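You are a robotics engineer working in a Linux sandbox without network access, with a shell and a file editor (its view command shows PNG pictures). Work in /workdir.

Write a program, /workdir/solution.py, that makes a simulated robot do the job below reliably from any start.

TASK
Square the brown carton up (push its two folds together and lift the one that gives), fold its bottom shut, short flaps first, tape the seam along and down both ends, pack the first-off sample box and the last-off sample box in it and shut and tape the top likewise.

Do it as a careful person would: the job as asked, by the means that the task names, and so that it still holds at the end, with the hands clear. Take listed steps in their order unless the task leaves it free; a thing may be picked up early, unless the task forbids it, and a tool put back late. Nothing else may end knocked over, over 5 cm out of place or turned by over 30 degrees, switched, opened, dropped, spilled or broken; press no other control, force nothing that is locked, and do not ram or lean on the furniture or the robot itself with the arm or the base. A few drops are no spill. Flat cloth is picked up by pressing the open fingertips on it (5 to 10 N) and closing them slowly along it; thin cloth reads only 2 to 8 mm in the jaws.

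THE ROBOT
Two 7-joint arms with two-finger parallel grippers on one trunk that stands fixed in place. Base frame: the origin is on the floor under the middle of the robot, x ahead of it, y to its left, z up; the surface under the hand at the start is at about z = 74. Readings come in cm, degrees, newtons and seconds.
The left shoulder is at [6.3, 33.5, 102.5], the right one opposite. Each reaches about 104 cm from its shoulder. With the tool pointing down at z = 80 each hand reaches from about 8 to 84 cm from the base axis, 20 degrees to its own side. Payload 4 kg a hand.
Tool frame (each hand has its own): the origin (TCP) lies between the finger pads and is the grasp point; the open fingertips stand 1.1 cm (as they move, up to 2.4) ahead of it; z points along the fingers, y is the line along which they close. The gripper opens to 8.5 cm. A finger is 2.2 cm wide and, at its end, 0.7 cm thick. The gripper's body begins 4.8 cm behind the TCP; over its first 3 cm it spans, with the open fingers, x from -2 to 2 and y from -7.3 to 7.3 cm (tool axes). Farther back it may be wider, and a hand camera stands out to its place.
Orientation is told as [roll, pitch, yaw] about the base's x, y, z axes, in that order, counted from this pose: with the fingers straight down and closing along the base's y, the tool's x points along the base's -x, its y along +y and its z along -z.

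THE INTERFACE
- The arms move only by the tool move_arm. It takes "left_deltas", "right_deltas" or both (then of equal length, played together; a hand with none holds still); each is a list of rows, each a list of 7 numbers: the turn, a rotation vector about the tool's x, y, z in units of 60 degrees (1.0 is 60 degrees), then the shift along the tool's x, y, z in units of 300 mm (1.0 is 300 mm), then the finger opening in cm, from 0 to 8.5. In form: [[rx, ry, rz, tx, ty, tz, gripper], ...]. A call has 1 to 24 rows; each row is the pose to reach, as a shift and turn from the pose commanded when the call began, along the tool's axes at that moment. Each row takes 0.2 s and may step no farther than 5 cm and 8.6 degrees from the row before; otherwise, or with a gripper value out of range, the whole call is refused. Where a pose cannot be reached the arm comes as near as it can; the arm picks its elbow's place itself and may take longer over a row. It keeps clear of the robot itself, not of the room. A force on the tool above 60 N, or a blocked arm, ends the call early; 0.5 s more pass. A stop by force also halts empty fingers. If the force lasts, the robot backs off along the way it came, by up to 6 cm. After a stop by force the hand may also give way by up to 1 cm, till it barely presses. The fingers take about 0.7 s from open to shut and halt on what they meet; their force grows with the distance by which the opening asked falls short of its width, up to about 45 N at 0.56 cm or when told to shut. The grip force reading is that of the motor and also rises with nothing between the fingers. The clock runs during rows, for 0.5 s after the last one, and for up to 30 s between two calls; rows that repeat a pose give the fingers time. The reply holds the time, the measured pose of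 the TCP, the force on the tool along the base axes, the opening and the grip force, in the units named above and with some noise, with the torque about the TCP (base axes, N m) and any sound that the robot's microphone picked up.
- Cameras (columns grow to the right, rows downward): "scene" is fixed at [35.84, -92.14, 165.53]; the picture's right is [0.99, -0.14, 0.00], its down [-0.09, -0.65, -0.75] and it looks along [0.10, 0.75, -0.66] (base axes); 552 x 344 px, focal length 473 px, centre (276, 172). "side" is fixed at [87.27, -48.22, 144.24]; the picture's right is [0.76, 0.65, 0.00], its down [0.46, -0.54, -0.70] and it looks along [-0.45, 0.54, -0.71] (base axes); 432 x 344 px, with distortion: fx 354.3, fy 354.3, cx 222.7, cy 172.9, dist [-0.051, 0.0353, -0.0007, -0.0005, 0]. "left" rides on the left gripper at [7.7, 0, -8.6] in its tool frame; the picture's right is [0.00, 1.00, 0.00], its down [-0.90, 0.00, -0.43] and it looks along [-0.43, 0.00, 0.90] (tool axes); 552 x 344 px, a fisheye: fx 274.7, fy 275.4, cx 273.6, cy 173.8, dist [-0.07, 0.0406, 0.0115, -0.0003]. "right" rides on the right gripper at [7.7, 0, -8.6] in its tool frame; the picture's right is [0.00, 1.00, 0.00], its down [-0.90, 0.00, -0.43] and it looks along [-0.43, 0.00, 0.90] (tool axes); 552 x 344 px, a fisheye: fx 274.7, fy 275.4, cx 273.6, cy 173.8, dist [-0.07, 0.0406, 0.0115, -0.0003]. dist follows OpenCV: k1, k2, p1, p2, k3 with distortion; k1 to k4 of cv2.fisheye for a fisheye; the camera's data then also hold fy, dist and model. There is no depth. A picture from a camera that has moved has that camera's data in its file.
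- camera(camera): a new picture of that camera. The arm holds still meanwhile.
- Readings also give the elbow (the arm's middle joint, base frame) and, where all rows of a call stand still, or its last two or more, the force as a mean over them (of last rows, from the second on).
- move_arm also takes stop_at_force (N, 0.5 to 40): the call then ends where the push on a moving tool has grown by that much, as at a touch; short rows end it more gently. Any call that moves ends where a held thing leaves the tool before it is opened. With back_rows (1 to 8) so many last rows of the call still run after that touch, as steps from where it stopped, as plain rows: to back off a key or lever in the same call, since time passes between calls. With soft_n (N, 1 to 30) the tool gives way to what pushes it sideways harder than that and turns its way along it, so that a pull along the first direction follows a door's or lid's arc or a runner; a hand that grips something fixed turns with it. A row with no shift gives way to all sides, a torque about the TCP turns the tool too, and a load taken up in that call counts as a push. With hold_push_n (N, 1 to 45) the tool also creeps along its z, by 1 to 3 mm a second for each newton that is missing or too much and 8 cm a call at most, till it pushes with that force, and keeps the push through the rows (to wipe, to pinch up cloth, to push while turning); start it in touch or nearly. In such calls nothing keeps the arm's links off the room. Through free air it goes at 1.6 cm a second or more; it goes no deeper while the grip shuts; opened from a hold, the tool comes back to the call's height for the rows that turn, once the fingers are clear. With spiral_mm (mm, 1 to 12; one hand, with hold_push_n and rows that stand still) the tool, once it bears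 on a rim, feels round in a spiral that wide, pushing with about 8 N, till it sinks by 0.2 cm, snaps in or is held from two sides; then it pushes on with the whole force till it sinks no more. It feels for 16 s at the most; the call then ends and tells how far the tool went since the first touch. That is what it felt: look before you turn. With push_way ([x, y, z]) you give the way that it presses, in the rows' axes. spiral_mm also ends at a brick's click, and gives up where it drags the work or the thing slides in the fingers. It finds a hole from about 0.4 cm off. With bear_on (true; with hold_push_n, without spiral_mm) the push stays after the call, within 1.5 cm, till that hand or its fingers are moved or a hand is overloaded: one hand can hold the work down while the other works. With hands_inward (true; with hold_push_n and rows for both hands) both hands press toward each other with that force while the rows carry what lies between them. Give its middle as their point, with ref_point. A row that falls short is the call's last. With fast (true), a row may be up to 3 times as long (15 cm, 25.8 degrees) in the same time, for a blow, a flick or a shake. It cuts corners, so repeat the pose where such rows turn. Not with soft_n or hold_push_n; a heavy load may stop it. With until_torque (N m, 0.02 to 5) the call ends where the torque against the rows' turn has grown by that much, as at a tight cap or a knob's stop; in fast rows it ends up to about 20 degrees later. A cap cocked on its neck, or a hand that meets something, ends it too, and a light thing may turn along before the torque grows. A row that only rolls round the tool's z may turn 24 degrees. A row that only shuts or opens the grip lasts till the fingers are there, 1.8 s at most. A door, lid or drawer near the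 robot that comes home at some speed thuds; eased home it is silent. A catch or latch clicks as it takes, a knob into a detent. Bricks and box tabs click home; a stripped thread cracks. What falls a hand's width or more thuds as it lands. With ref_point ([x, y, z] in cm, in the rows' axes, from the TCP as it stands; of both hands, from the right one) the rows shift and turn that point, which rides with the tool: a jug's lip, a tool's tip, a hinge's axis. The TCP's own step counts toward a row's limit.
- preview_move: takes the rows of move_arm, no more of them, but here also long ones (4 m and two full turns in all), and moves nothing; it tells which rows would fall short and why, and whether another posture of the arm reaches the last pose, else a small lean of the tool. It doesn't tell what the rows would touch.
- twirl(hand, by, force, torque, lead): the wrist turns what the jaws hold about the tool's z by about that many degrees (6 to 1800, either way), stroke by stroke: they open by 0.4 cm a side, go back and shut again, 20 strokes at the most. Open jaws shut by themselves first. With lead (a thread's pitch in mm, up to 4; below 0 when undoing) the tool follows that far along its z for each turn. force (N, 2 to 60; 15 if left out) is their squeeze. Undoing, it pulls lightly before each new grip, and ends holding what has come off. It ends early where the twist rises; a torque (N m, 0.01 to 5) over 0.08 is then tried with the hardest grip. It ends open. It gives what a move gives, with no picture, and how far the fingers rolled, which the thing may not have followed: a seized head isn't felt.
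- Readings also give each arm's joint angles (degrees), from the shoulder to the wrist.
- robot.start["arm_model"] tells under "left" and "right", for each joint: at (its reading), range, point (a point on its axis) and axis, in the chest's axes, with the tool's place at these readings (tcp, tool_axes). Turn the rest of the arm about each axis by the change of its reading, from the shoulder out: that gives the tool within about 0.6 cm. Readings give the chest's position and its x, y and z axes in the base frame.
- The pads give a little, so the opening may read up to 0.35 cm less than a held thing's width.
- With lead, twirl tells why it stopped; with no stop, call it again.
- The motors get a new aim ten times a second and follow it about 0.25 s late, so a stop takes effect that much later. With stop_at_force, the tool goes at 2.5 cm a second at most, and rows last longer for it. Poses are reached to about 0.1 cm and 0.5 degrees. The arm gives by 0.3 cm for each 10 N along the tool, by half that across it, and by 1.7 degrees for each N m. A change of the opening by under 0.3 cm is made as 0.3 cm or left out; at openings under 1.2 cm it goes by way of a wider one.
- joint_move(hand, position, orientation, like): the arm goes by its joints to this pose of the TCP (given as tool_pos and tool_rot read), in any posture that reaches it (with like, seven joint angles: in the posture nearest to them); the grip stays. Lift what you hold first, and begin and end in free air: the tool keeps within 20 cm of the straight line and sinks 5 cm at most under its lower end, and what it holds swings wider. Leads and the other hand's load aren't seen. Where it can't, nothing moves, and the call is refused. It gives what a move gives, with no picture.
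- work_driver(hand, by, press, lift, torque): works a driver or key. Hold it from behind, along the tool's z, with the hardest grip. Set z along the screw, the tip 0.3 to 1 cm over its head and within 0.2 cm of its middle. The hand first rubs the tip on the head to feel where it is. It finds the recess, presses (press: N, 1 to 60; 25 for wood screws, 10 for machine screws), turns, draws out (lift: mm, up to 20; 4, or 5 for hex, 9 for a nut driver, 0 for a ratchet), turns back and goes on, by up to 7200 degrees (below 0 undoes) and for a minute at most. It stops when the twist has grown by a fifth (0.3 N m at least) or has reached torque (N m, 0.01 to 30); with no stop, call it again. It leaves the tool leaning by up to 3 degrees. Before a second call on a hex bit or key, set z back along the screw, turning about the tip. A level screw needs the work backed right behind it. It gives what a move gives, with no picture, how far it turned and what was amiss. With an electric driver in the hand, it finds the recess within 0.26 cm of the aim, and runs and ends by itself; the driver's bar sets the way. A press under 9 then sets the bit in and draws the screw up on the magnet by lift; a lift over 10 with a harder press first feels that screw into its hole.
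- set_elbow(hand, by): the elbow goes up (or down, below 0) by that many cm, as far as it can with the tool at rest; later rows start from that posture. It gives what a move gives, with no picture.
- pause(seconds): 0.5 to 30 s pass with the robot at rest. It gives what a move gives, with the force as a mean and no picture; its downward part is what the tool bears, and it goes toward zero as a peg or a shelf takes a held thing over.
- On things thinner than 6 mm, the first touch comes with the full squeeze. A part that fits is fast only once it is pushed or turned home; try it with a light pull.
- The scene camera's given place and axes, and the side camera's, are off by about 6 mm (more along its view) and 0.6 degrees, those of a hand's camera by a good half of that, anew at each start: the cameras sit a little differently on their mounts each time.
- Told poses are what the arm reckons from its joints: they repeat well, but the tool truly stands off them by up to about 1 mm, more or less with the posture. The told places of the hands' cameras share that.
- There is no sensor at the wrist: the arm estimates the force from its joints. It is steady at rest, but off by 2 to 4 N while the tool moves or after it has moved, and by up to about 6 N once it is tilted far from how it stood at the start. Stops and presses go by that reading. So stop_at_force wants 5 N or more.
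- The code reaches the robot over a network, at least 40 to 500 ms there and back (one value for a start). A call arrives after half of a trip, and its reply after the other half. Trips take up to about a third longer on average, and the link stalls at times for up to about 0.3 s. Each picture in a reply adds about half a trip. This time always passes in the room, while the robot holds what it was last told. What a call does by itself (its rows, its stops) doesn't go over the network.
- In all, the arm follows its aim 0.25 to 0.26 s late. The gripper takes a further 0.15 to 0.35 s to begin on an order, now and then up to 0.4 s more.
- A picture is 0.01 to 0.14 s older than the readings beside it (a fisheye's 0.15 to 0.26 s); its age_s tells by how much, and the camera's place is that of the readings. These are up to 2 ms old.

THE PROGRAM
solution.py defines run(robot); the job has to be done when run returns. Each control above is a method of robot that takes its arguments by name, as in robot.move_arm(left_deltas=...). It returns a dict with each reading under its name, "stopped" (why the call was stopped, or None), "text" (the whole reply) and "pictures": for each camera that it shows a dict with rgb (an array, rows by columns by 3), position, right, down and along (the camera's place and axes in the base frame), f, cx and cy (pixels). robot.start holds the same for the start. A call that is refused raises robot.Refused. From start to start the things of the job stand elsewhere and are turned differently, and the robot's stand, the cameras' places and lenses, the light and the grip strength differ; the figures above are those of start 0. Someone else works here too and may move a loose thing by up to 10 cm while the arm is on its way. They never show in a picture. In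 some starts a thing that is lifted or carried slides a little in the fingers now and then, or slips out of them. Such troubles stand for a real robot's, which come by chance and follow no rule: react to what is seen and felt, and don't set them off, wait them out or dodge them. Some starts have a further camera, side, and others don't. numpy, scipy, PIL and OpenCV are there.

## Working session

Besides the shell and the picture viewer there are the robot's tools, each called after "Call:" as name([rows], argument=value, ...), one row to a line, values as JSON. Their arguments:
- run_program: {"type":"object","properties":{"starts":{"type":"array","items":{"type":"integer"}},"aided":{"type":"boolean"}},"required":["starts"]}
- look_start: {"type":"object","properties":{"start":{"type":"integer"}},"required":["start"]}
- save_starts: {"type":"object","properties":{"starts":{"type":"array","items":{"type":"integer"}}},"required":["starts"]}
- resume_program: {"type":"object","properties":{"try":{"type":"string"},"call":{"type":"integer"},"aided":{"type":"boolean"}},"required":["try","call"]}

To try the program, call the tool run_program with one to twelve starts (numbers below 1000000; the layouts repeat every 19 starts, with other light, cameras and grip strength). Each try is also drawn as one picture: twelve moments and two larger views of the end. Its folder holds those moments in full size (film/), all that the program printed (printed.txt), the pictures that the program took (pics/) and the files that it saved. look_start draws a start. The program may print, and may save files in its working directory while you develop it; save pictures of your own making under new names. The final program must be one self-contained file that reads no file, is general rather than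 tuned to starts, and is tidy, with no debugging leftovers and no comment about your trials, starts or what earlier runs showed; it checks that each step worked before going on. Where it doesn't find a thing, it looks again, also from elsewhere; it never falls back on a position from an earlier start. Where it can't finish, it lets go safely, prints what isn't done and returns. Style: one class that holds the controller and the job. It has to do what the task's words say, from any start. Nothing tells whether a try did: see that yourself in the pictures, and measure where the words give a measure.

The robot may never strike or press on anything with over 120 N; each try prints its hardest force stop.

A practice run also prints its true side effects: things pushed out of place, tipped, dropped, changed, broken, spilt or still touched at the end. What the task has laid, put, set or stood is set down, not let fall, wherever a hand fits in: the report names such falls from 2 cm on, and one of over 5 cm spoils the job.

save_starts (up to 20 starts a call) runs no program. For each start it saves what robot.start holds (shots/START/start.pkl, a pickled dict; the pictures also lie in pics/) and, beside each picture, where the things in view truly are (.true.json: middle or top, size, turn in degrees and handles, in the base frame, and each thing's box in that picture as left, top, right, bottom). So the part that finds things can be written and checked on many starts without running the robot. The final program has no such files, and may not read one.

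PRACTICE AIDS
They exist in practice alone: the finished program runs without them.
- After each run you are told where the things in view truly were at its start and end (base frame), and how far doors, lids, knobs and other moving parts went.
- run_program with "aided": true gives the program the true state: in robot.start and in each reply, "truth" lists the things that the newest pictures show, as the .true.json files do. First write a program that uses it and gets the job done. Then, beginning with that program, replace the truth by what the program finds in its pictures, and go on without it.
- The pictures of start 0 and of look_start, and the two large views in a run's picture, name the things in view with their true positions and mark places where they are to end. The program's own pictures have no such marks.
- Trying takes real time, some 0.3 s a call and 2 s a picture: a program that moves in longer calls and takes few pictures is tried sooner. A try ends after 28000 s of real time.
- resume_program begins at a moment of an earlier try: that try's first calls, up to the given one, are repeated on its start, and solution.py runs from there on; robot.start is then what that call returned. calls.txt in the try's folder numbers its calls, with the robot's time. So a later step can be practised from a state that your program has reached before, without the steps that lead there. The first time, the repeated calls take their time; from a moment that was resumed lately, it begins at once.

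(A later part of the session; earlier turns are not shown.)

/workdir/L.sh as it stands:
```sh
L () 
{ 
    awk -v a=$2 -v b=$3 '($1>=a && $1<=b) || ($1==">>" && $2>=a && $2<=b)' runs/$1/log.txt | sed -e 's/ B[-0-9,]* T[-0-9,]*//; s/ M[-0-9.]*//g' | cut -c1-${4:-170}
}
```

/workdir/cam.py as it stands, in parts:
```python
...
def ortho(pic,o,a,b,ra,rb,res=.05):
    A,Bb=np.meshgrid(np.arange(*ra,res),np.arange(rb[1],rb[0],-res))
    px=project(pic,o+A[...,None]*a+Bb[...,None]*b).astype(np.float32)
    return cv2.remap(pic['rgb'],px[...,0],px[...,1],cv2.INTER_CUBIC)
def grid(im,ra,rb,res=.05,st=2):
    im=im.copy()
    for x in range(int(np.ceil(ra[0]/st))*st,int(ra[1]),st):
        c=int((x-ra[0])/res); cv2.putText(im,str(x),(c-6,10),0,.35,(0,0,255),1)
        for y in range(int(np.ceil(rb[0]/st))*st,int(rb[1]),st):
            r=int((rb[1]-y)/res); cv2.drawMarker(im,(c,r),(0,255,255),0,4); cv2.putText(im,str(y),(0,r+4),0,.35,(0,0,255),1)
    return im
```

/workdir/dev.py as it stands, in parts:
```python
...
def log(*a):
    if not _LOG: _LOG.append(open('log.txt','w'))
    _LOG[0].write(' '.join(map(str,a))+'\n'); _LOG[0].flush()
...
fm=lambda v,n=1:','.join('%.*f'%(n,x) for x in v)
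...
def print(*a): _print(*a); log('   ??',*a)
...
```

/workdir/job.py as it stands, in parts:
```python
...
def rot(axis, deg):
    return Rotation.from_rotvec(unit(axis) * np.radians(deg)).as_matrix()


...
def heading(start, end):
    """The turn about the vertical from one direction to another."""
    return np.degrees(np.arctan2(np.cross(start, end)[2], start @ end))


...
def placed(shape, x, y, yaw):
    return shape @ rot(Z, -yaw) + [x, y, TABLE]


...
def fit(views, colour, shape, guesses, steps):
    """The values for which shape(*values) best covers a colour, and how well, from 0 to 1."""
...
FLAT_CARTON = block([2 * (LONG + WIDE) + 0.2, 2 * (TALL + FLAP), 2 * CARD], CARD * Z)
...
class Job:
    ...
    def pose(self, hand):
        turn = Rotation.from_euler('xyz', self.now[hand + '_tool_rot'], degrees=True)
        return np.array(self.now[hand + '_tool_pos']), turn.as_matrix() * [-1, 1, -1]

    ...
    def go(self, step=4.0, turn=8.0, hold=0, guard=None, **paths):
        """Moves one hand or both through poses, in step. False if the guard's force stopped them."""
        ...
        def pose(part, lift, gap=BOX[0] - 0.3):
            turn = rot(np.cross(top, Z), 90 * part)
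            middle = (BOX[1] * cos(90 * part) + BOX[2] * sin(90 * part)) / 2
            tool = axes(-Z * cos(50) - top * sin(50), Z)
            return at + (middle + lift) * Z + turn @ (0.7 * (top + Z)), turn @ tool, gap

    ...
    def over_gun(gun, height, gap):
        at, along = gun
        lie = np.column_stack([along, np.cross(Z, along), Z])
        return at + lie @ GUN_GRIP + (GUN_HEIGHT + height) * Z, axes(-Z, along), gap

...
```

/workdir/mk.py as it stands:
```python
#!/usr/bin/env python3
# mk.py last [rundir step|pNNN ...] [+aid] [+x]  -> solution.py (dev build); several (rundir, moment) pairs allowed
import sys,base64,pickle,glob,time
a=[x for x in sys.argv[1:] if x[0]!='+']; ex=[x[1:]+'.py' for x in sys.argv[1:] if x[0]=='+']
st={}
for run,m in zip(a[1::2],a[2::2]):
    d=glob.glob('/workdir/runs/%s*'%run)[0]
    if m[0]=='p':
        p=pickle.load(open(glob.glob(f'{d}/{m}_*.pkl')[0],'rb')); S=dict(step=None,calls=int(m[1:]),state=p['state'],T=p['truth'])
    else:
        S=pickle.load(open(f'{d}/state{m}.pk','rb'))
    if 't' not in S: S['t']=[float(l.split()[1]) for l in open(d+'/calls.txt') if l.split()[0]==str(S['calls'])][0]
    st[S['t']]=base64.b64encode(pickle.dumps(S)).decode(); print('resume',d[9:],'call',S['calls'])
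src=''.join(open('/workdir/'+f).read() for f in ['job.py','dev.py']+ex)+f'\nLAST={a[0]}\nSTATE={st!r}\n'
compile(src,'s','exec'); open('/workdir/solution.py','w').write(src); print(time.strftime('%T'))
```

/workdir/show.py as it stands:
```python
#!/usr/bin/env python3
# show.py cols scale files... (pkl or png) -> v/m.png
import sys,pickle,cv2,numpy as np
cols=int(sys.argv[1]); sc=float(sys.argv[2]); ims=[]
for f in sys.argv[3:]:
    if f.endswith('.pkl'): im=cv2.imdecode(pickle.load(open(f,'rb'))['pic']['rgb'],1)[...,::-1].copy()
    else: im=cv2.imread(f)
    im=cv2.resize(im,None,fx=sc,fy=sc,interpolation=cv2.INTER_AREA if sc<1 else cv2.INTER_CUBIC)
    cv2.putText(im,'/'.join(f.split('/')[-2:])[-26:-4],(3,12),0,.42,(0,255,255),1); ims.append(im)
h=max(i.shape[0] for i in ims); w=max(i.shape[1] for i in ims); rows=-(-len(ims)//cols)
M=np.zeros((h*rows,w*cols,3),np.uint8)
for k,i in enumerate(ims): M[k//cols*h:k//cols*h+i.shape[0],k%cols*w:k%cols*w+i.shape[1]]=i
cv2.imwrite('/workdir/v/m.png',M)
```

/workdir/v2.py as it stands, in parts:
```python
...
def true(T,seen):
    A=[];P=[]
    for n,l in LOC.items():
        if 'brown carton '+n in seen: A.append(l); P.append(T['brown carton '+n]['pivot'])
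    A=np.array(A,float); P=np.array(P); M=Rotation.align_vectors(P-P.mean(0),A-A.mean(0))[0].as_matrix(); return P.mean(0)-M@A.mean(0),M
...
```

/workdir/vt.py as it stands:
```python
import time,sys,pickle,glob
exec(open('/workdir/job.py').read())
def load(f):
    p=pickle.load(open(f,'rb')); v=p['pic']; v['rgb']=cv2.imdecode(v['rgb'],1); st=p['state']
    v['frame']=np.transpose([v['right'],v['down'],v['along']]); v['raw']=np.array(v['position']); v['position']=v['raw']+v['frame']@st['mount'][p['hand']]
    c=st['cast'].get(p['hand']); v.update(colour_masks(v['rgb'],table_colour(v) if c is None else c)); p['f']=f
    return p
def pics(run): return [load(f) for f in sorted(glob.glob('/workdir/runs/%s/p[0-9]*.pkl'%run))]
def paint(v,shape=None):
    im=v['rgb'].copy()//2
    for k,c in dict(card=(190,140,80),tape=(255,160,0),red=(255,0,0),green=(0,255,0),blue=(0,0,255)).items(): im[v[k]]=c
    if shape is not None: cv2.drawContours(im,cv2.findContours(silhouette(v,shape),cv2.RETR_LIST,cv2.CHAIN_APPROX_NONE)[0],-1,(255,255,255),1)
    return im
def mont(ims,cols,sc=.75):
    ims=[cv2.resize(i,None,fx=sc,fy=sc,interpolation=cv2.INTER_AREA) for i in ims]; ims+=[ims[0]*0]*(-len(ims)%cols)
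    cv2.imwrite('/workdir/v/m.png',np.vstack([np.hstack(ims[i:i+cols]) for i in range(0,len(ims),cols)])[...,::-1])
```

View /workdir/v/m.png

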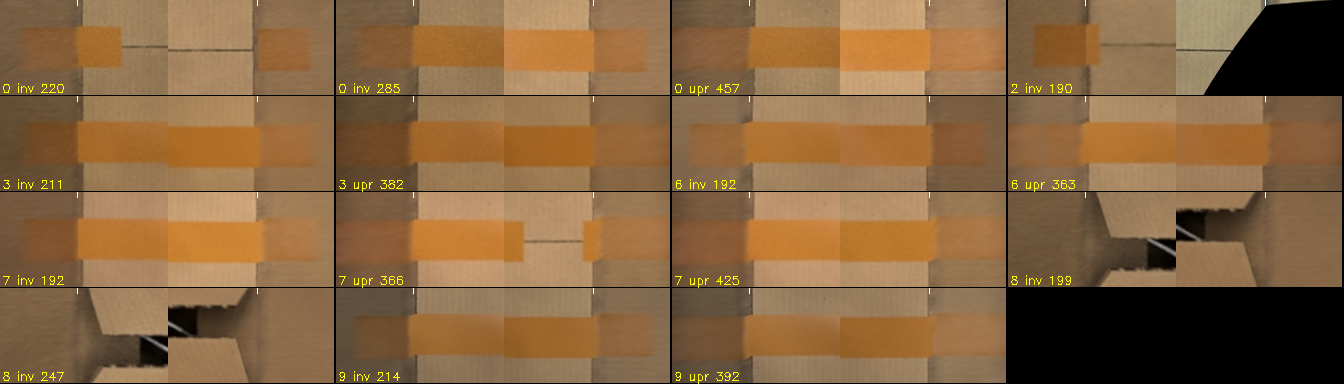

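```bash
cd /workdir && for r in 4 6 7 8 9; do echo "-- $r"; grep '!q' runs/034_start$r/log.txt | sed 's/^ *//' | head -12; done; echo; awk '$1>=126 && $1<=151' runs/034_start4/log.txt | grep '|r\|elbow' | sed -e 's/ F[-0-9,]* g[0-9.]* M[-0-9.]*//g; s/|C.*||//; s/|l [-0-9.,]*//; s/ l [-0-9,]*//' | cut -c1-120
```

```text
-- 4
!q 151 tape:1119 right -40,49,-41,53,2,117,-14
!q 152 let_go:1161 right -41,49,-43,53,3,118,-15
!q 153 let_go:1161 right -41,49,-43,52,2,118,-15
!q 154 let_go:1161 right -41,48,-43,52,2,118,-15
!q 155 let_go:1161 right -42,48,-44,53,2,117,-15
!q 156 let_go:1161 right -41,48,-44,52,2,118,-15
!q 157 let_go:1161 right -42,48,-45,52,3,118,-16
-- 6
!q 348 tape:1139 left 23,9,-2,130,132,-22,77
!q 359 view_carton:561 left 26,2,2,124,147,-33,60
!q 360 view_carton:561 left 18,28,-1,71,170,-84,107
-- 7
!q 351 tape:1139 left 19,9,-6,130,132,-22,77
!q 362 view_carton:561 left 22,2,-2,124,147,-32,60
!q 363 view_carton:561 left 18,29,-0,70,169,-84,107
!q 368 hold_seam:1017 left 92,38,63,91,158,-64,-58
!q 369 hold_seam:1018 left 89,45,58,98,151,-52,-56
!q 396 hold_side:1028 left 90,42,60,95,154,-58,-57
!q 397 hold_side:1029 left 99,32,67,109,160,-53,-56
!q 398 hold_side:1030 left 21,14,-7,129,129,-19,78
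!q 410 tape:1139 left 17,10,-8,130,133,-22,76
!q 421 view_carton:561 left 20,2,-4,123,148,-34,58
!q 422 view_carton:561 left 18,29,-1,69,169,-86,107
-- 8
!q 319 look_around:511 right -175,-30,-113,74,-28,93,-32
!q 335 look_around:511 right -175,-51,-86,59,-56,112,-28
!q 339 let_go:1169 right -175,-51,-86,59,-56,112,-28
!q 340 let_go:1170 right -175,-46,-94,57,-50,109,-31
!q 341 let_go:1169 right -175,-46,-94,57,-50,109,-31
!q 342 let_go:1170 right -175,-48,-88,56,-54,112,-29
-- 9
!q 15 calibrate:542 left 39,59,-7,6,5,114,-46

126 swivel:927 t300  |r 43.9,-16.2,89.6  r 11,23,1,112,-26,44,98
127 swivel:928 t305  |r 32.7,-6.0,90.0  r 72,13,26,128,1,23,-18
128 swivel:929 t307  |r 30.9,-7.0,89.5  r 75,11,27,132,3,21,-22
129 swivel:930 t308  |r 30.9,-7.0,100.6  r 79,-2,27,120,11,46,-29
130 view_carton:561 t309  |r 30.9,-7.0,105.2  r 79,-5,25,113,12,56,-29
131 view_carton:561 t313  |r 35.0,-11.3,110.1  r 57,-1,24,99,-3,72,-158
135 stand_by:655 t320 |r 42.0,-33.1,105.0  r 20,8,24,98,-4,75,-86
139 take_gun:1069 t335 |r 49.4,-58.0,93.8  r -25,31,8,85,-5,64,45
142 take_gun:1073 t342 |r 49.0,-58.0,83.7  r -26,38,7,93,-6,49,47
145 take_gun:1079 t347 |r 49.1,-57.9,77.7  r -26,44,6,96,-7,41,48
146 take_gun:1080 t349 |r 49.0,-58.0,77.7  r -27,44,6,95,-7,41,48
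149 take_gun:1083 t352 |r 49.1,-58.0,79.2  r -26,43,6,95,-6,43,47
150 take_gun:1084 t354 |r 49.0,-57.9,99.7  r -24,28,9,79,-4,74,45
151 tape:1119 t358 |r 47.3,-42.8,105.8  r -40,49,-41,53,2,117,-14
```

```bash
cd /workdir && J(){ awk -v a=$2 -v b=$3 '$1>=a && $1<=b' runs/$1/log.txt | grep "|$4\|elbow" | python3 -c "
import sys,re
h='$4'
for l in sys.stdin:
    m=re.search(r'\|'+h+r' (\S+)',l); q=re.search(r'\|\|.*\b'+h+r' (\S+)',l)
    print(*l.split()[:2],m and m.group(1),q and q.group(1))
"; }; declare -f J >> L.sh; J 034_start6 300 363 l; echo; J 034_start3 318 382 l | grep 'hold_\|tape'; python3 -c "
import pickle;s=pickle.load(open('shots/0/start.pkl','rb'));print(s['arm_model']['left']['range'])"
```

```text
300 swivel:928 53.0,5.9,83.5 26,45,-4,81,-0,56,-59
301 swivel:929 54.8,6.8,83.1 23,46,-6,78,1,58,-58
302 swivel:930 54.8,6.8,94.1 23,39,-6,70,0,73,-58
303 view_carton:561 54.7,6.9,99.1 23,37,-6,64,-0,81,-58
304 view_carton:561 50.9,11.4,104.0 18,29,-2,71,-10,84,-73
309 hold_seam:1017 40.4,-1.2,95.7 29,32,-39,89,36,69,64
310 hold_seam:1017 40.0,-1.7,95.4 30,33,-40,89,38,70,69
311 hold_seam:1018 40.0,-1.9,86.8 32,40,-37,96,45,60,61
336 hold_side:1028 39.9,-1.8,90.3 31,37,-39,94,42,64,64
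337 hold_side:1029 35.9,5.1,92.3 24,26,-42,108,39,59,65
338 hold_side:1030 39.2,6.5,91.1 -25,32,-71,129,63,20,148
339 hold_side:1031 40.1,4.8,86.5 -3,30,-44,130,86,6,124
340 press:467 40.2,4.7,85.9 -5,32,-46,130,95,8,116
341 press:467 40.2,4.7,85.9 -6,32,-47,130,99,9,112
348 tape:1139 38.2,8.2,93.4 23,9,-2,130,132,-22,77
359 view_carton:561 38.2,8.3,99.0 26,2,2,124,147,-33,60
360 view_carton:561 50.9,11.4,104.1 18,28,-1,71,170,-84,107

328 hold_seam:1017 40.9,-0.5,96.2 33,29,-29,90,29,66,64
329 hold_seam:1017 40.1,-1.5,95.6 34,31,-31,90,33,68,75
330 hold_seam:1018 40.0,-1.8,86.9 37,37,-28,97,39,56,66
354 hold_side:1028 40.0,-1.5,90.4 36,34,-29,95,36,60,70
355 hold_side:1029 36.0,5.4,92.4 30,23,-32,108,34,56,71
356 hold_side:1030 39.4,6.8,91.2 -24,29,-66,129,53,16,159
357 hold_side:1031 40.3,5.0,86.5 -0,28,-37,130,70,2,141
366 tape:1139 38.3,8.5,93.5 -36,32,-82,129,53,24,159
[[-175.0, 175.0], [-126.0, 126.0], [-175.0, 175.0], [2.0, 145.0], [-175.0, 175.0], [-117.0, 117.0], [-175.0, 175.0]]
```

```bash
cd /workdir && grep -E '#hub|#gun|\?\?' runs/034_start8/log.txt | sed 's/^ *//' | cut -c1-100 | head -30; awk '($1>=264 && $1<=275) || ($1==">>" && $2>=264 && $2<=275)' runs/034_start8/log.txt | sed -e 's/ |C.*||//' | cut -c1-150; grep -E '^ *(16[0-9]|17[0-9]) ' runs/034_start8/calls.txt | head -3 | cut -c1-200; ls runs/034_start8/p*right.pkl | tr '\n' ' ' | sed 's/runs.034_start8.//g'
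```

```text
#gun 10 True q0.89 47.7,-43.2 err 0.21,0.09 0.2 tilt 0
?? While trying to move the boxes out of the way: the first-off sample box is not in the fingers.
#gun 42 True q0.89 47.8,-43.5 err 0.27,-0.23 -0.3 tilt 0
#gun 166 True q0.95 47.5,-43.2 err -0.02,0.10 -0.4 tilt 0
#gun 169 True q0.97 47.4,-43.2 err -0.10,0.07 -0.5 tilt 0
#hub 173 7.82,-2.74,-1.88 q0.99 22.8 4.3,-1.8,0.9
#hub 179 7.93,-2.79,-1.15 q0.98 22.8 4.5,-1.8,1.2
?? While trying to tape the bottom: the tape gun has slid in the fingers.
#gun 189 True q0.96 47.4,-43.1 err -0.00,-0.02 -0.7 tilt 0
#gun 207 True q0.89 47.5,-43.4 err 0.14,-0.34 -0.3 tilt 0
#gun 214 True q0.96 47.4,-43.1 err 0.01,-0.00 -0.6 tilt 0
#gun 217 True q0.97 47.2,-43.1 err -0.18,-0.02 -0.7 tilt 0
#hub 221 7.86,-2.76,-1.89 q0.99 22.8 4.3,-1.8,0.8
#hub 227 7.73,-2.81,1.31 q0.97 22.7 4.1,-1.7,3.2
?? While trying to tape the bottom: the tape gun has slid in the fingers.
#gun 237 True q0.95 47.1,-43.3 err -0.20,-0.02 0.1 tilt 0
#gun 255 True q0.89 47.4,-43.7 err 0.14,-0.37 0.5 tilt 0
#gun 262 True q0.95 47.2,-43.3 err -0.07,-0.03 -0.0 tilt 0
#gun 265 True q0.97 47.1,-43.3 err -0.17,0.04 0.5 tilt 0
#hub 269 7.81,-2.79,-2.07 q0.99 22.6 4.3,-1.8,0.7
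?? While trying to tape the bottom: the tape gun is not in the fingers.
#gun 290 False q0.30
#gun 298 False q0.27
#gun 306 False q0.29
?? While trying to tape the bottom: the carton, a sample box or the tape gun is not to be seen.
#gun 322 False q0.30
#gun 330 False q0.28
#gun 338 False q0.26
?? While trying to tape the bottom: the carton, a sample box or the tape gun is not to be seen.
?? While trying to tape the bottom: a hand cannot reach where it has to go.
266 take_gun:1079 t642 |r 43.4,-45.9,77.6 F-1,-1,-1 g4.63 M0.46 r -50,47,-47,114,52,43,-18
267 take_gun:1080 t645 |r 43.5,-45.9,77.7 F-2,1,-1 g2.21 M0.41 r -50,47,-47,114,52,43,-18
270 take_gun:1083 t649 |r 43.5,-45.8,79.2 F-2,-1,-4 g2.21 M0.15 r -51,46,-48,113,49,45,-16
271 take_gun:1084 t651 |r 43.7,-45.8,95.8 F-0,-2,-1 g0.00 M0.24 r -61,32,-65,101,31,68,-2
   >> 271 take_gun:1084 heard: thud / stopped in row 8 (right hand): the held thing left the tool; the commanded pose is now the measured one
272 let_go:1169 t653 |r 43.7,-45.8,95.8 F-0,-2,-1 g2.00 M0.24 r -61,32,-65,101,31,68,-2
273 let_go:1170 t655 |r 43.6,-45.8,101.8 F-2,-2,-1 g2.00 M0.61 r -63,28,-67,94,26,76,3
274 let_go:1169 t657 |l 39.6,-2.5,94.0 F-1,-0,6 g3.41 M0.16 l 17,54,-80,89,66,92,49
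275 let_go:1170 t659 |l 38.7,-3.0,99.6 F-1,0,-1 g3.69 M0.03 l 18,50,-82,84,62,98,52
160 390.4 s move_arm
161 396.8 s move_arm
162 397.7 s move_arm
p006_right.pkl p010_right.pkl p014_right.pkl p018_right.pkl p038_right.pkl p042_right.pkl p082_right.pkl p091_right.pkl p109_right.pkl p121_right.pkl p131_right.pkl p148_right.pkl p159_right.pkl p166_right.pkl p169_right.pkl p173_right.pkl p179_right.pkl p189_right.pkl p199_right.pkl p203_right.pkl p207_right.pkl p214_right.pkl p217_right.pkl p221_right.pkl p227_right.pkl p237_right.pkl p247_right.pkl p251_right.pkl p255_right.pkl p262_right.pkl p265_right.pkl p269_right.pkl p282_right.pkl p286_right.pkl p290_right.pkl p294_right.pkl p298_right.pkl p302_right.pkl p306_right.pkl p314_right.pkl p318_right.pkl p322_right.pkl p326_right.pkl p330_right.pkl p334_right.pkl p338_right.pkl 
```

```bash
cd /workdir && for r in 031_start1 031_start10 033_start12 034_start8; do echo "-- $r"; grep -n -B2 -A1 -E '>> [0-9]+ (carry_box|take_gun|move_box|tape|lay_gun|put|take)[a-z_]*:[0-9]+ .*left the tool' runs/$r/log.txt | sed -e 's/ |C.*//; s/^[0-9]*[-:] *//; s/; the commanded.*//' | cut -c1-140 | head -14; done; grep -c . runs/031_start10/log.txt; grep -h 'grasp_force' runs/031_start10/printed.txt | head -2; python3 - <<'E'
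import json,glob
for k in range(19):
    T={}
    for f in glob.glob(f'shots/{k}/pics/*.true.json')+glob.glob(f'shots/{k}/*.true.json'):
        d=json.load(open(f)); d=d if isinstance(d,list) else d.get('things',d)
        for t in d: T[t['name']]=t
    g=T.get('red tape gun'); l=T.get('leaflet')
    print(k,g and (g['centre'][:2],g['yaw']),l and (l['centre'][:2],l['yaw']),end=' | ')
E
```

```text
-- 031_start1
-- 031_start10
129 take_gun:644 t296 |r 55.1,-55.0,79.2 F0,-1,-6 g2.20 M-0.40
130 take_gun:645 t299 |r 55.1,-55.1,90.7 F0,1,-2 g0.00 M-0.13
>> 130 take_gun:645 stopped in row 6 (right hand): the held thing left the tool
131 take_gun:645 t300 |r 55.0,-55.1,99.8 F1,0,-0 g0.00 M-0.15
-- 033_start12
44 carry_box:708 t87 |l 44.6,11.0,79.5 F1,1,2 g3.60 M-0.24
45 carry_box:711 t88 |l 44.6,11.0,88.1 F2,1,1 g3.28 M0.01
>> 45 carry_box:711 stopped in row 3 (left hand): the held thing left the tool
?? While trying to move the boxes out of the way: the last-off sample box is not in the fingers.
-- 034_start8
@@ 28 first-off sample box [43.5, 24.9, 77.4] -2.0 -> [43.9, 25.7, 77.4] 7.0 0
28 carry_box:711 t60 |l 43.3,24.9,88.0 F-0,0,-1 g3.33 M-0.05
>> 28 carry_box:711 stopped in row 3 (left hand): the held thing left the tool
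?? While trying to move the boxes out of the way: the first-off sample box is not in the fingers.
-
@@ 271 red tape gun [47.4, -43.3, 78.3] 11.0 -> [43.8, -49.9, 76.7] 49.0 176
271 take_gun:1084 t651 |r 43.7,-45.8,95.8 F-0,-2,-1 g0.00 M0.24
>> 271 take_gun:1084 heard: thud / stopped in row 8 (right hand): the held thing left the tool
?? While trying to tape the bottom: the tape gun is not in the fingers.
143
0 ([49.1, -38.5], 24.0) ([78.2, 6.0], -78.0) | 1 ([41.4, -50.5], 16.0) ([78.0, -7.1], -91.0) | 2 None ([72.7, -12.5], -80.0) | 3 None ([75.4, -3.9], -91.0) | 4 ([52.9, -55.2], 12.0) ([75.4, -19.7], -91.0) | 5 ([44.3, -30.2], 27.0) ([75.8, -1.1], -91.0) | 6 None ([78.9, -16.0], -90.0) | 7 ([47.2, -47.9], 4.0) ([77.4, -10.8], -94.0) | 8 ([47.5, -43.3], 12.0) None | 9 ([50.6, -55.3], -10.0) ([82.7, -15.2], -83.0) | 10 ([59.1, -52.9], 6.0) ([73.5, -13.6], -79.0) | 11 None None | 12 None ([68.3, -25.1], -77.0) | 13 ([43.8, -57.2], -5.0) ([73.1, -20.2], -90.0) | 14 None None | 15 ([47.1, -49.0], -11.0) ([77.4, -4.5], -96.0) | 16 ([43.7, -42.8], 9.0) ([77.7, -7.1], -85.0) | 17 ([43.0, -53.6], -13.0) ([77.1, -14.4], -95.0) | 18 ([53.8, -58.5], 2.0) None | 
```

```bash
cd /workdir && cat > x.py <<'E'
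def EXP(s):
    s.held={}
    gun=s.gun
    def note(tag):
        t=s.robot.cur.get('red tape gun'); p,R=s.pose('right')
        log('   ##',tag,'t%.1f'%s.now['t'],fm(p),fm(R.T@(t['centre']-p),2) if t else '',t and t['tilt'],s.now['right_finger_gap'],s.now['right_grasp_force'],fm(s.now['right_moment'],2))
    note('grip')
    for h in (0.6,1.5,1.5,1.5,3,3,5,5,7,7,9,9,12,12,15,15,18,18,22,22,22):
        s.go(right=s.over_gun(gun,h,0.0),step=0.5,hold=3); note(h)
        if s.now['right_finger_gap']<1: break
E
./mk.py 16 034_start8 p269 +x
```

```text
resume runs/034_start8 call 269
17:10:06
```

Call:
resume_program(try="runs/034_start8", call=269, aided=true)

```text
start 8: the program ran to its end; ended at 671 s after 14 calls; force stops 0; side effects: sample carton back bottom is still touched; sample carton front bottom is still touched; picture: runs/035_start8/film.png
truly, at the start (base frame, cm): brown carton middle [56.1, -2.6, 74.2], turned -106.0 degrees; first-off sample box middle [43.5, 25.0, 77.4], turned -2.0 degrees; brown carton inside top [51.9, -1.4, 81.3], turned -106.0 degrees; last-off sample box middle [49.2, 13.7, 77.4], turned 87.0 degrees; brown carton back wall middle [52.3, -16.1, 75.1], turned to 178.0 degrees (shut 90.0, open 0.0); brown carton right wall middle [51.5, -19.0, 74.4], turned to 2.0 degrees (shut 90.0, open 0.0); brown carton back bottom flap middle [44.0, -13.7, 75.1], turned to 0.0 degrees (shut 90.0, open 0.0); brown carton back top flap middle [60.6, -18.4, 75.1], turned to 0.0 degrees (shut 90.0, open 0.0); brown carton right bottom flap middle [43.5, -16.7, 74.4], turned to -0.0 degrees (shut 90.0, open 0.0); brown carton right top flap middle [59.4, -21.2, 74.4], turned to -0.0 degrees (shut 90.0, open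 0.0); brown carton left bottom flap middle [49.0, 2.6, 74.8], turned to 0.0 degrees (shut 90.0, open 0.0); brown carton front bottom flap middle [47.8, -0.2, 74.2], turned to 0.0 degrees (shut 90.0, open 0.0); brown carton left wall middle [57.0, 0.3, 74.8], turned to 2.0 degrees (shut 90.0, open 0.0); brown carton front top flap middle [64.4, -5.0, 74.2], turned to 0.0 degrees (shut 90.0, open 0.0); red tape gun middle [47.5, -43.3, 76.9], turned 12.0 degrees; brown carton left top flap middle [64.9, -2.0, 74.8], turned to 0.0 degrees (shut 90.0, open 0.0)
truly, at the end (base frame, cm): brown carton middle [39.0, 5.6, 86.1], turned -149.0 degrees; first-off sample box middle [44.2, 29.0, 77.4], turned 0.0 degrees; brown carton inside top [42.6, -0.6, 90.6], turned -149.0 degrees; last-off sample box middle [57.4, 29.0, 77.4], turned 0.0 degrees; brown carton right bottom flap middle [36.9, -3.9, 90.9], turned to 89.5 degrees (shut 90.0, open 0.0); brown carton back bottom flap middle [44.5, -3.7, 91.4], turned to 87.7 degrees (shut 90.0, open 0.0); brown carton front bottom flap middle [40.8, 2.5, 91.3], turned to 88.0 degrees (shut 90.0, open 0.0); brown carton right wall middle [33.9, -5.8, 86.1], turned to 89.9 degrees (shut 90.0, open 0.0); brown carton left bottom flap middle [48.3, 2.8, 90.9], turned to 89.5 degrees (shut 90.0, open 0.0); brown carton back wall middle [46.3, -6.8, 86.1], turned to 90.1 degrees (shut 90.0, open 0.0); brown carton left wall middle [51.4, 4.6, 86.1], turned to 89.9 degrees (shut 90.0, open 0.0); red tape gun middle [49.9, -53.0, 76.7], turned 25.0 degrees; brown carton right top flap middle [33.9, -5.7, 77.9], turned to -0.0 degrees (shut 90.0, open 0.0); brown carton back top flap middle [46.2, -6.7, 77.5], turned to 1.8 degrees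 (shut 90.0, open 0.0); brown carton front top flap middle [39.0, 5.6, 77.5], turned to -0.1 degrees (shut 90.0, open 0.0); brown carton left top flap middle [51.4, 4.6, 77.9], turned to 0.0 degrees (shut 90.0, open 0.0)
truly, parts that move: brown carton back wall turns from 90 (shut) to 0 (open) degrees: 178 at the start, 45 to 178 on the way, 90.1 at the end; brown carton right wall turns from 90 (shut) to 0 (open) degrees: 2 at the start, 2 to 135 on the way, 89.9 at the end; brown carton back bottom flap turns from 90 (shut) to 0 (open) degrees: 0 at the start, 0 to 90.3 on the way, 87.7 at the end; brown carton back top flap turns from 90 (shut) to 0 (open) degrees: 0 at the start, 0 to 2.1 on the way, 1.8 at the end; brown carton right bottom flap turns from 90 (shut) to 0 (open) degrees: -0 at the start, -0 to 113.5 on the way, 89.5 at the end; brown carton right top flap turns from 90 (shut) to 0 (open) degrees: -0 at the start, -0 to -0 on the way, -0 at the end; brown carton left bottom flap turns from 90 (shut) to 0 (open) degrees: 0 at the start, 0 to 112.4 on the way, 89.5 at the end; brown carton front bottom flap turns from 90 (shut) to 0 (open) degrees: 0 at the start, 0 to 90.3 on the way, 88 at the end
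```

```bash
cd /workdir && grep -E '##|>>' runs/035_start8/log.txt | cut -c1-140
```

```text
   ## grip t646.2 43.5,-45.9,77.7 4.27,-1.84,0.72 0 2.21 23.2 0.32,-0.24,0.00
   ## 0.6 t648.1 43.4,-45.9,78.1 4.32,-1.77,0.78 1 2.21 23.0 0.37,-0.02,-0.05
   ## 1.5 t650.0 43.4,-45.9,79.2 4.34,-1.82,0.83 1 2.21 22.8 0.14,-0.19,0.03
   ## 1.5 t651.5 43.4,-45.9,79.2 4.35,-1.82,0.82 1 2.21 23.3 0.12,-0.18,0.04
   ## 1.5 t653.0 43.4,-45.9,79.2 4.35,-1.82,0.82 1 2.21 22.8 0.11,-0.16,0.03
   ## 3 t655.0 43.4,-45.9,80.6 4.26,-1.76,0.86 1 2.21 23.2 0.21,0.12,-0.06
   ## 3 t656.5 43.4,-45.9,80.6 4.26,-1.76,0.86 1 2.21 23.5 0.23,0.15,-0.06
   ## 5 t658.7 43.5,-45.9,82.7 4.31,-1.84,0.81 1 2.21 22.7 0.22,-0.01,-0.01
   ## 5 t660.2 43.4,-45.9,82.7 4.31,-1.75,0.92 2 2.21 22.4 0.24,0.01,-0.01
   ## 7 t662.4 43.5,-45.8,84.7 4.39,-1.81,0.89 2 2.21 22.3 0.19,0.22,-0.10
   ## 7 t663.9 43.5,-45.8,84.7 4.39,-1.81,0.89 2 2.21 22.9 0.16,0.20,-0.11
   ## 9 t666.1 43.5,-45.8,86.7 4.39,-1.77,1.01 3 2.21 22.4 0.44,0.09,-0.08
   ## 9 t667.6 43.5,-45.8,86.7 4.40,-1.78,1.01 3 2.21 22.8 0.43,0.10,-0.06
   >> 282 EXP:1349 stopped in row 6 (right hand): the held thing left the tool; the commanded pose is now the measured one
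   ## 12 t671.1 43.4,-45.8,89.7 4.99,8.31,13.04 176 0.0 14.3 0.49,-0.07,-0.06
```

```bash
cd /workdir
./show.py 3 0.8 runs/034_start8/p255_right.pkl runs/034_start8/p262_right.pkl runs/034_start8/p269_right.pkl runs/034_start8/p290_right.pkl runs/034_start8/p298_right.pkl runs/034_start8/p306_right.pkl; grep '@@' runs/031_start10/log.txt | cut -c1-140; tail -5 runs/031_start10/log.txt | cut -c1-200
```

```text
   @@ 18 last-off sample box [36.2, 14.4, 77.4] -124.0 -> [32.2, 17.7, 75.8] -134.0 90
   @@ 45 last-off sample box [32.2, 17.7, 75.8] -134.0 -> [32.1, 18.1, 75.8] -134.0 90
   @@ 62 last-off sample box [32.0, 18.7, 75.8] -138.0 -> [31.7, 19.0, 75.8] -141.0 90
  File "solution.py", line 821, in _check_gun
    assert np.linalg.norm(R.T@(t['centre']-p)-[4.2,-1.7,.8])<2.5
           ^^^^^^^^^^^^^^^^^^^^^^^^^^^^^^^^^^^^^^^^^^^^^^^^^^^^^
AssertionError
```

View /workdir/v/m.png

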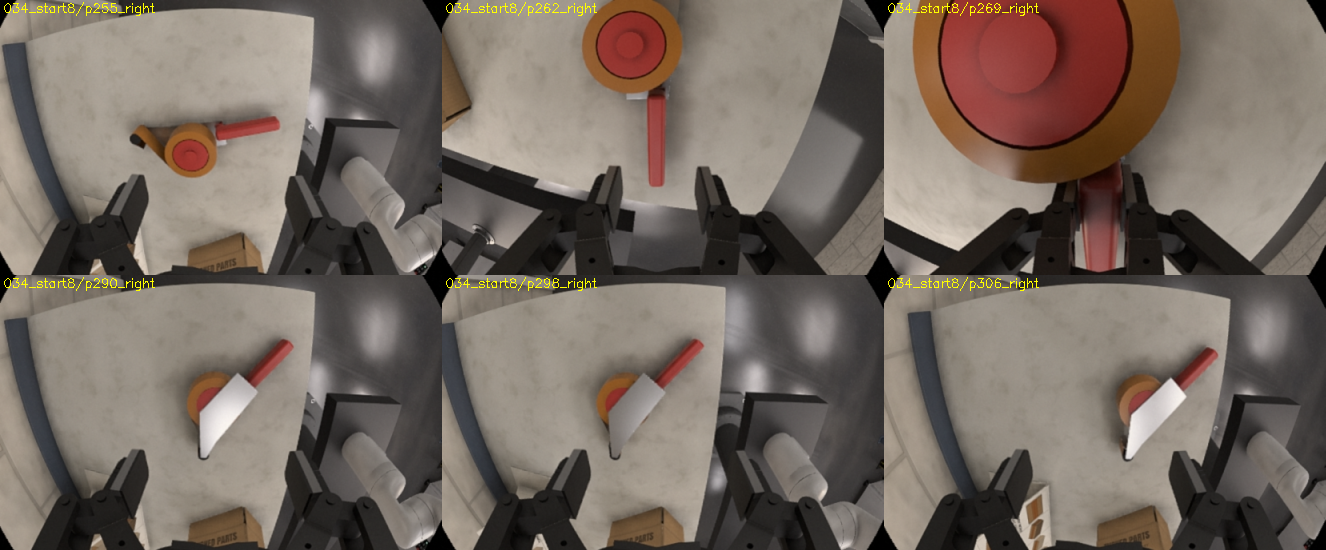

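```bash
cd /workdir && cat > t1.py <<'E'
exec(open('vt.py').read())
import cam
ims=[]
for k in (290,298,306):
    p=load('runs/034_start8/p%d_right.pkl'%k); t=p['truth']['red tape gun']; v=p['pic']; print({a:b for a,b in t.items() if a not in('box',)}, 'red tape gun' in p['seen'])
    a=rot(Z,t['yaw'])@X; o=np.array(t['centre'])+2.2*Z
    im=cam.ortho(v,o,a,np.cross(Z,a),(-18,18),(-8,8),.04); ims.append(cam.grid(im,(-18,18),(-8,8),.04))
mont(ims[:2],1,1)
E
python3 t1.py
```

```text
{'name': 'red tape gun', 'centre': [42.7, -49.3, 76.7], 'size': [30.7, 12.5, 5.8], 'yaw': 48.0, 'tilt': 175, 'foot_top_z': [72.6, 80.9], 'handles': [[35.1, -55.1, 76.1]]} True
{'name': 'red tape gun', 'centre': [42.2, -49.2, 76.7], 'size': [30.7, 12.5, 5.8], 'yaw': 47.0, 'tilt': 176, 'foot_top_z': [72.8, 80.7], 'handles': [[34.6, -54.8, 76.1]]} True
{'name': 'red tape gun', 'centre': [41.5, -48.8, 76.7], 'size': [30.7, 12.5, 5.8], 'yaw': 46.0, 'tilt': 175, 'foot_top_z': [72.6, 80.9], 'handles': [[33.8, -54.4, 76.1]]} True
```

View /workdir/v/m.png

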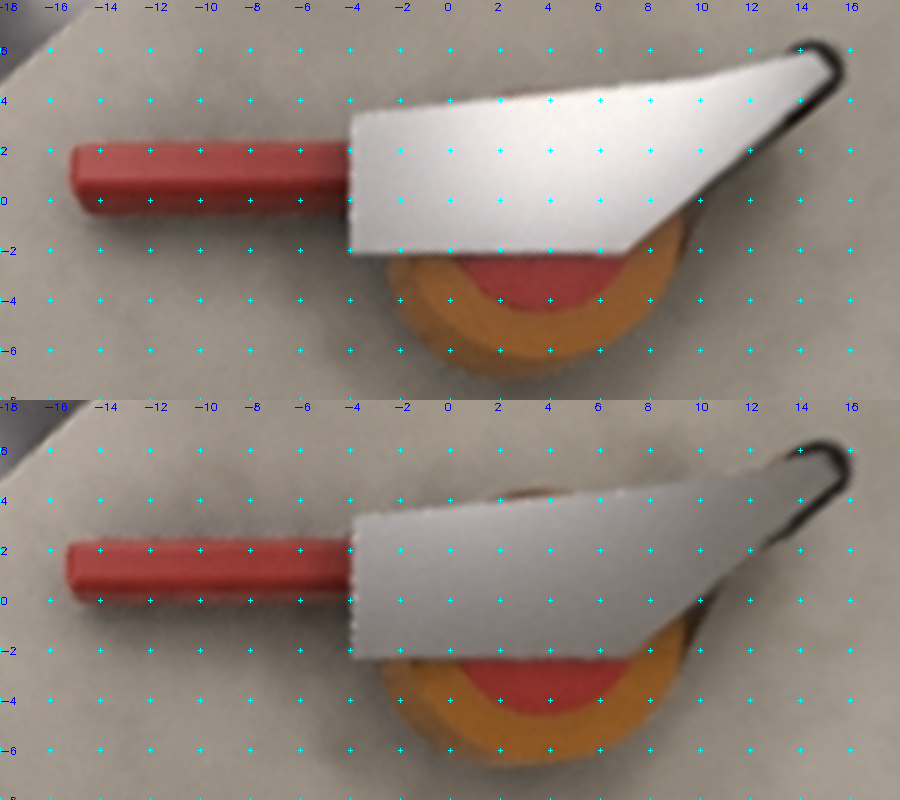

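```bash
cd /workdir && source L.sh; J 034_start8 150 335 r | grep -v 'take_gun:10[78]\|press\|lay_gun:108[78]' | awk '{printf "%s %s %s %s\n",$1,substr($2,1,9),$3,$4}' | column -c 200 | head -40; python3 - <<'E'
import re,glob,numpy as np
for d in sorted(glob.glob('/workdir/runs/034_*')):
    Q={'l':[],'r':[]}
    for l in open(d+'/log.txt'):
        if '||' in l:
            for h,q in re.findall(r'([lr]) ([-\d,]+)',l.split('||')[1]): Q[h].append(list(map(int,q.split(','))))
    print(d[-6:],*[(h,np.min(Q[h],0).tolist(),np.max(Q[h],0).tolist()) for h in 'lr'])
E
```

```text
start0 ('l', [-66, 6, -122, 54, -35, -19, -157], [54, 81, 51, 134, 86, 95, 160]) ('r', [-66, -5, -94, 38, -64, -1, -158], [109, 88, 58, 138, 56, 106, 154])
start2 ('l', [-68, 10, -127, 53, -17, 14, -161], [63, 97, 17, 126, 90, 99, 144]) ('r', [-175, -58, -113, 45, -64, -2, -175], [63, 76, 26, 132, 23, 118, 151])
start3 ('l', [-67, 6, -118, 53, -41, -19, -142], [58, 81, 45, 137, 80, 94, 160]) ('r', [-66, -5, -96, 45, -66, -3, -158], [108, 89, 57, 138, 46, 106, 155])
start4 ('l', [-68, 11, -92, 53, -13, 14, -166], [55, 96, 9, 127, 70, 99, 62]) ('r', [-57, -5, -66, 52, -65, 1, -158], [79, 76, 27, 132, 22, 118, 156])
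start6 ('l', [-68, 2, -128, 53, -34, -84, -139], [53, 97, 12, 135, 170, 99, 148]) ('r', [-66, -5, -92, 43, -64, -2, -158], [121, 87, 67, 138, 42, 107, 151])
start7 ('l', [-68, 2, -127, 52, -34, -86, -136], [99, 93, 67, 134, 169, 97, 149]) ('r', [-68, -4, -92, 44, -63, -2, -158], [103, 90, 52, 138, 50, 107, 131])
start8 ('l', [-66, 3, -95, 38, -13, 16, -146], [38, 97, 15, 124, 68, 108, 161]) ('r', [-175, -51, -113, 36, -63, -2, -158], [71, 76, 22, 132, 52, 112, 154])
start9 ('l', [-68, 10, -128, 6, -33, -19, -153], [53, 95, 15, 135, 95, 114, 159]) ('r', [-67, -4, -86, 44, -63, -1, -168], [114, 84, 62, 138, 38, 107, 151])bash: column: command not found
```

```bash
cd /workdir && source L.sh; J 034_start8 271 336 r | awk '{printf "%s %s %s %s | ",$1,substr($2,1,9),$3,$4; if(NR%2==0) print ""}'; echo; echo; J 034_start2 176 200 r | awk '{printf "%s %s %s %s | ",$1,substr($2,1,9),$3,$4; if(NR%2==0) print ""}'
```

```text
271 take_gun: 43.7,-45.8,95.8 -61,32,-65,101,31,68,-2 | 272 let_go:11 43.7,-45.8,95.8 -61,32,-65,101,31,68,-2 | 
273 let_go:11 43.6,-45.8,101.8 -63,28,-67,94,26,76,3 | 277 view_cart 43.6,-45.7,105.1 -64,26,-69,89,25,82,4 | 
278 view_cart 34.8,-11.9,110.0 -40,-0,-70,98,-5,72,-155 | 279 view_cart 34.8,-11.9,110.0 -40,-0,-70,98,-5,72,-155 | 
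283 look_arou 44.9,-30.0,109.0 -43,24,-71,85,22,87,-117 | 287 look_arou 45.0,-55.9,109.0 -68,34,-70,74,31,93,-86 | 
291 look_arou 38.0,-29.9,109.0 -64,12,-82,96,12,83,-110 | 295 look_arou 37.9,-55.9,109.0 -85,28,-78,84,27,89,-82 | 
299 look_arou 52.9,-30.2,109.0 -30,34,-65,70,30,93,-118 | 303 look_arou 53.0,-56.0,109.0 -52,41,-64,57,37,100,-88 | 
307 let_go:11 52.9,-56.0,109.1 -53,41,-64,57,37,99,-88 | 308 let_go:11 52.9,-56.1,115.0 -47,40,-62,44,37,110,-84 | 
311 view_cart 34.4,-12.3,110.0 -59,-9,-78,98,-16,75,-142 | 315 look_arou 44.8,-30.2,108.9 -131,-21,-110,85,-20,88,-70 | 
319 look_arou 44.9,-56.1,109.0 -175,-30,-113,74,-28,93,-32 | 323 look_arou 37.8,-30.2,109.0 -105,-12,-92,96,-12,84,-76 | 
327 look_arou 37.9,-56.1,109.0 -170,-23,-108,84,-21,88,-29 | 331 look_arou 52.8,-30.3,109.0 -143,-34,-111,70,-31,96,-65 | 
335 look_arou 52.8,-55.1,109.0 -175,-51,-86,59,-56,112,-28 | 

176 lay_gun:1 34.8,-48.8,77.7 -41,33,-16,128,23,22,11 | 177 lay_gun:1 34.8,-48.8,77.7 -40,33,-15,128,23,21,11 | 
178 lay_gun:1 34.8,-48.7,93.7 -52,13,-28,116,7,52,26 | 181 let_go:11 34.8,-48.7,99.7 -54,8,-28,109,4,64,30 | 
184 let_go:11 34.8,-48.7,102.1 -54,6,-28,106,3,68,31 | 185 view_cart 34.8,-48.6,105.2 -54,4,-27,102,2,74,32 | 
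186 view_cart 35.0,-10.9,110.1 -71,-18,-79,97,-27,80,-131 | 187 view_cart 35.0,-10.9,110.1 -71,-19,-79,97,-27,80,-131 | 
191 look_arou 45.0,-30.1,109.0 -130,-22,-109,85,-21,88,-70 | 195 look_arou 44.9,-55.9,109.0 -175,-30,-113,74,-27,93,-33 | 
199 swivel:92 20.9,-26.2,102.6 -114,-58,-16,132,-25,114,-174 | 200 swivel:92 20.8,-26.2,102.6 -114,-58,-16,132,-25,114,-173 | 
```

```bash
cd /workdir && cat > t2.py <<'E'
exec(open('vt.py').read())
np.set_printoptions(precision=2,suppress=True,linewidth=170)
ims=[]
for run in sys.argv[1:]:
    P=[p for p in pics(run)[:8] if 'calibrate' in p['who'] or 'view_carton' in p['who']][:4]; st=P[0]['state']
    t=P[0]['truth']['brown carton']; u=rot(Z,t['yaw'])@X; o=np.array(t['centre'])+7*u
    print(run,o[:2],t['yaw'])
    for p in P:
        v=p['pic']
        r,q=fit([v],'card',lambda x,y,yaw,z:placed(FLAT_CARTON+z*Z,x,y,yaw),[[*st['at'][:2],heading(X,st['u']),0]],[1,1,2,1])
        print('  ',p['hand'],r-[*o[:2],t['yaw'],0],'%.2f'%q)
        ims.append(paint(v,placed(FLAT_CARTON+r[3]*Z,*r[:3])))
mont(ims,4,.6)
E
python3 t2.py 033_start1 034_start9; grep -h '#survey' runs/034*/log.txt
```

```text
033_start1 [42.38 -2.03] -125.0
   left [-0.32  0.06  0.11  0.02] 0.98
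   right [ 0.77  0.77  0.88 -1.32] 0.97
   left [0.24 0.05 0.22 0.17] 0.98
   right [-0.46  0.27  0.57 -1.33] 0.97
034_start9 [ 55.75 -22.59] -66.0
   left [-0.09 -0.4   0.19  0.36] 0.98
   right [-0.22 -0.54  0.6   0.47] 0.97
   left [ 0.04 -0.06 -0.64  0.48] 0.98
   right [ 0.28 -0.04  0.07  0.48] 0.97
   #survey 44.0,-4.0 43.0,0.0 29 0.33,0.46,-0.33 -0.20,0.31,-0.28
   #survey 44.0,-4.0 43.0,0.0 29 0.29,-0.16,-0.99 0.41,0.05,-0.53
   #survey 44.0,-4.0 43.0,0.0 29 -0.10,0.17,-0.70 0.39,0.22,-0.48
   #survey 44.0,-4.0 43.0,0.0 29 -0.02,0.18,0.20 0.14,0.09,0.06
   #survey 44.0,-4.0 43.0,0.0 29 0.12,-0.09,-0.49 0.06,-0.16,0.40
   #survey 44.0,-4.0 43.0,0.0 29 0.21,0.48,-0.41 0.02,-0.59,-0.34
   #survey 44.0,-4.0 43.0,0.0 29 0.03,0.53,0.86 -0.00,-0.00,-0.65
   #survey 44.0,-4.0 43.0,0.0 29 0.14,-0.27,0.28 0.18,-0.00,0.53
```

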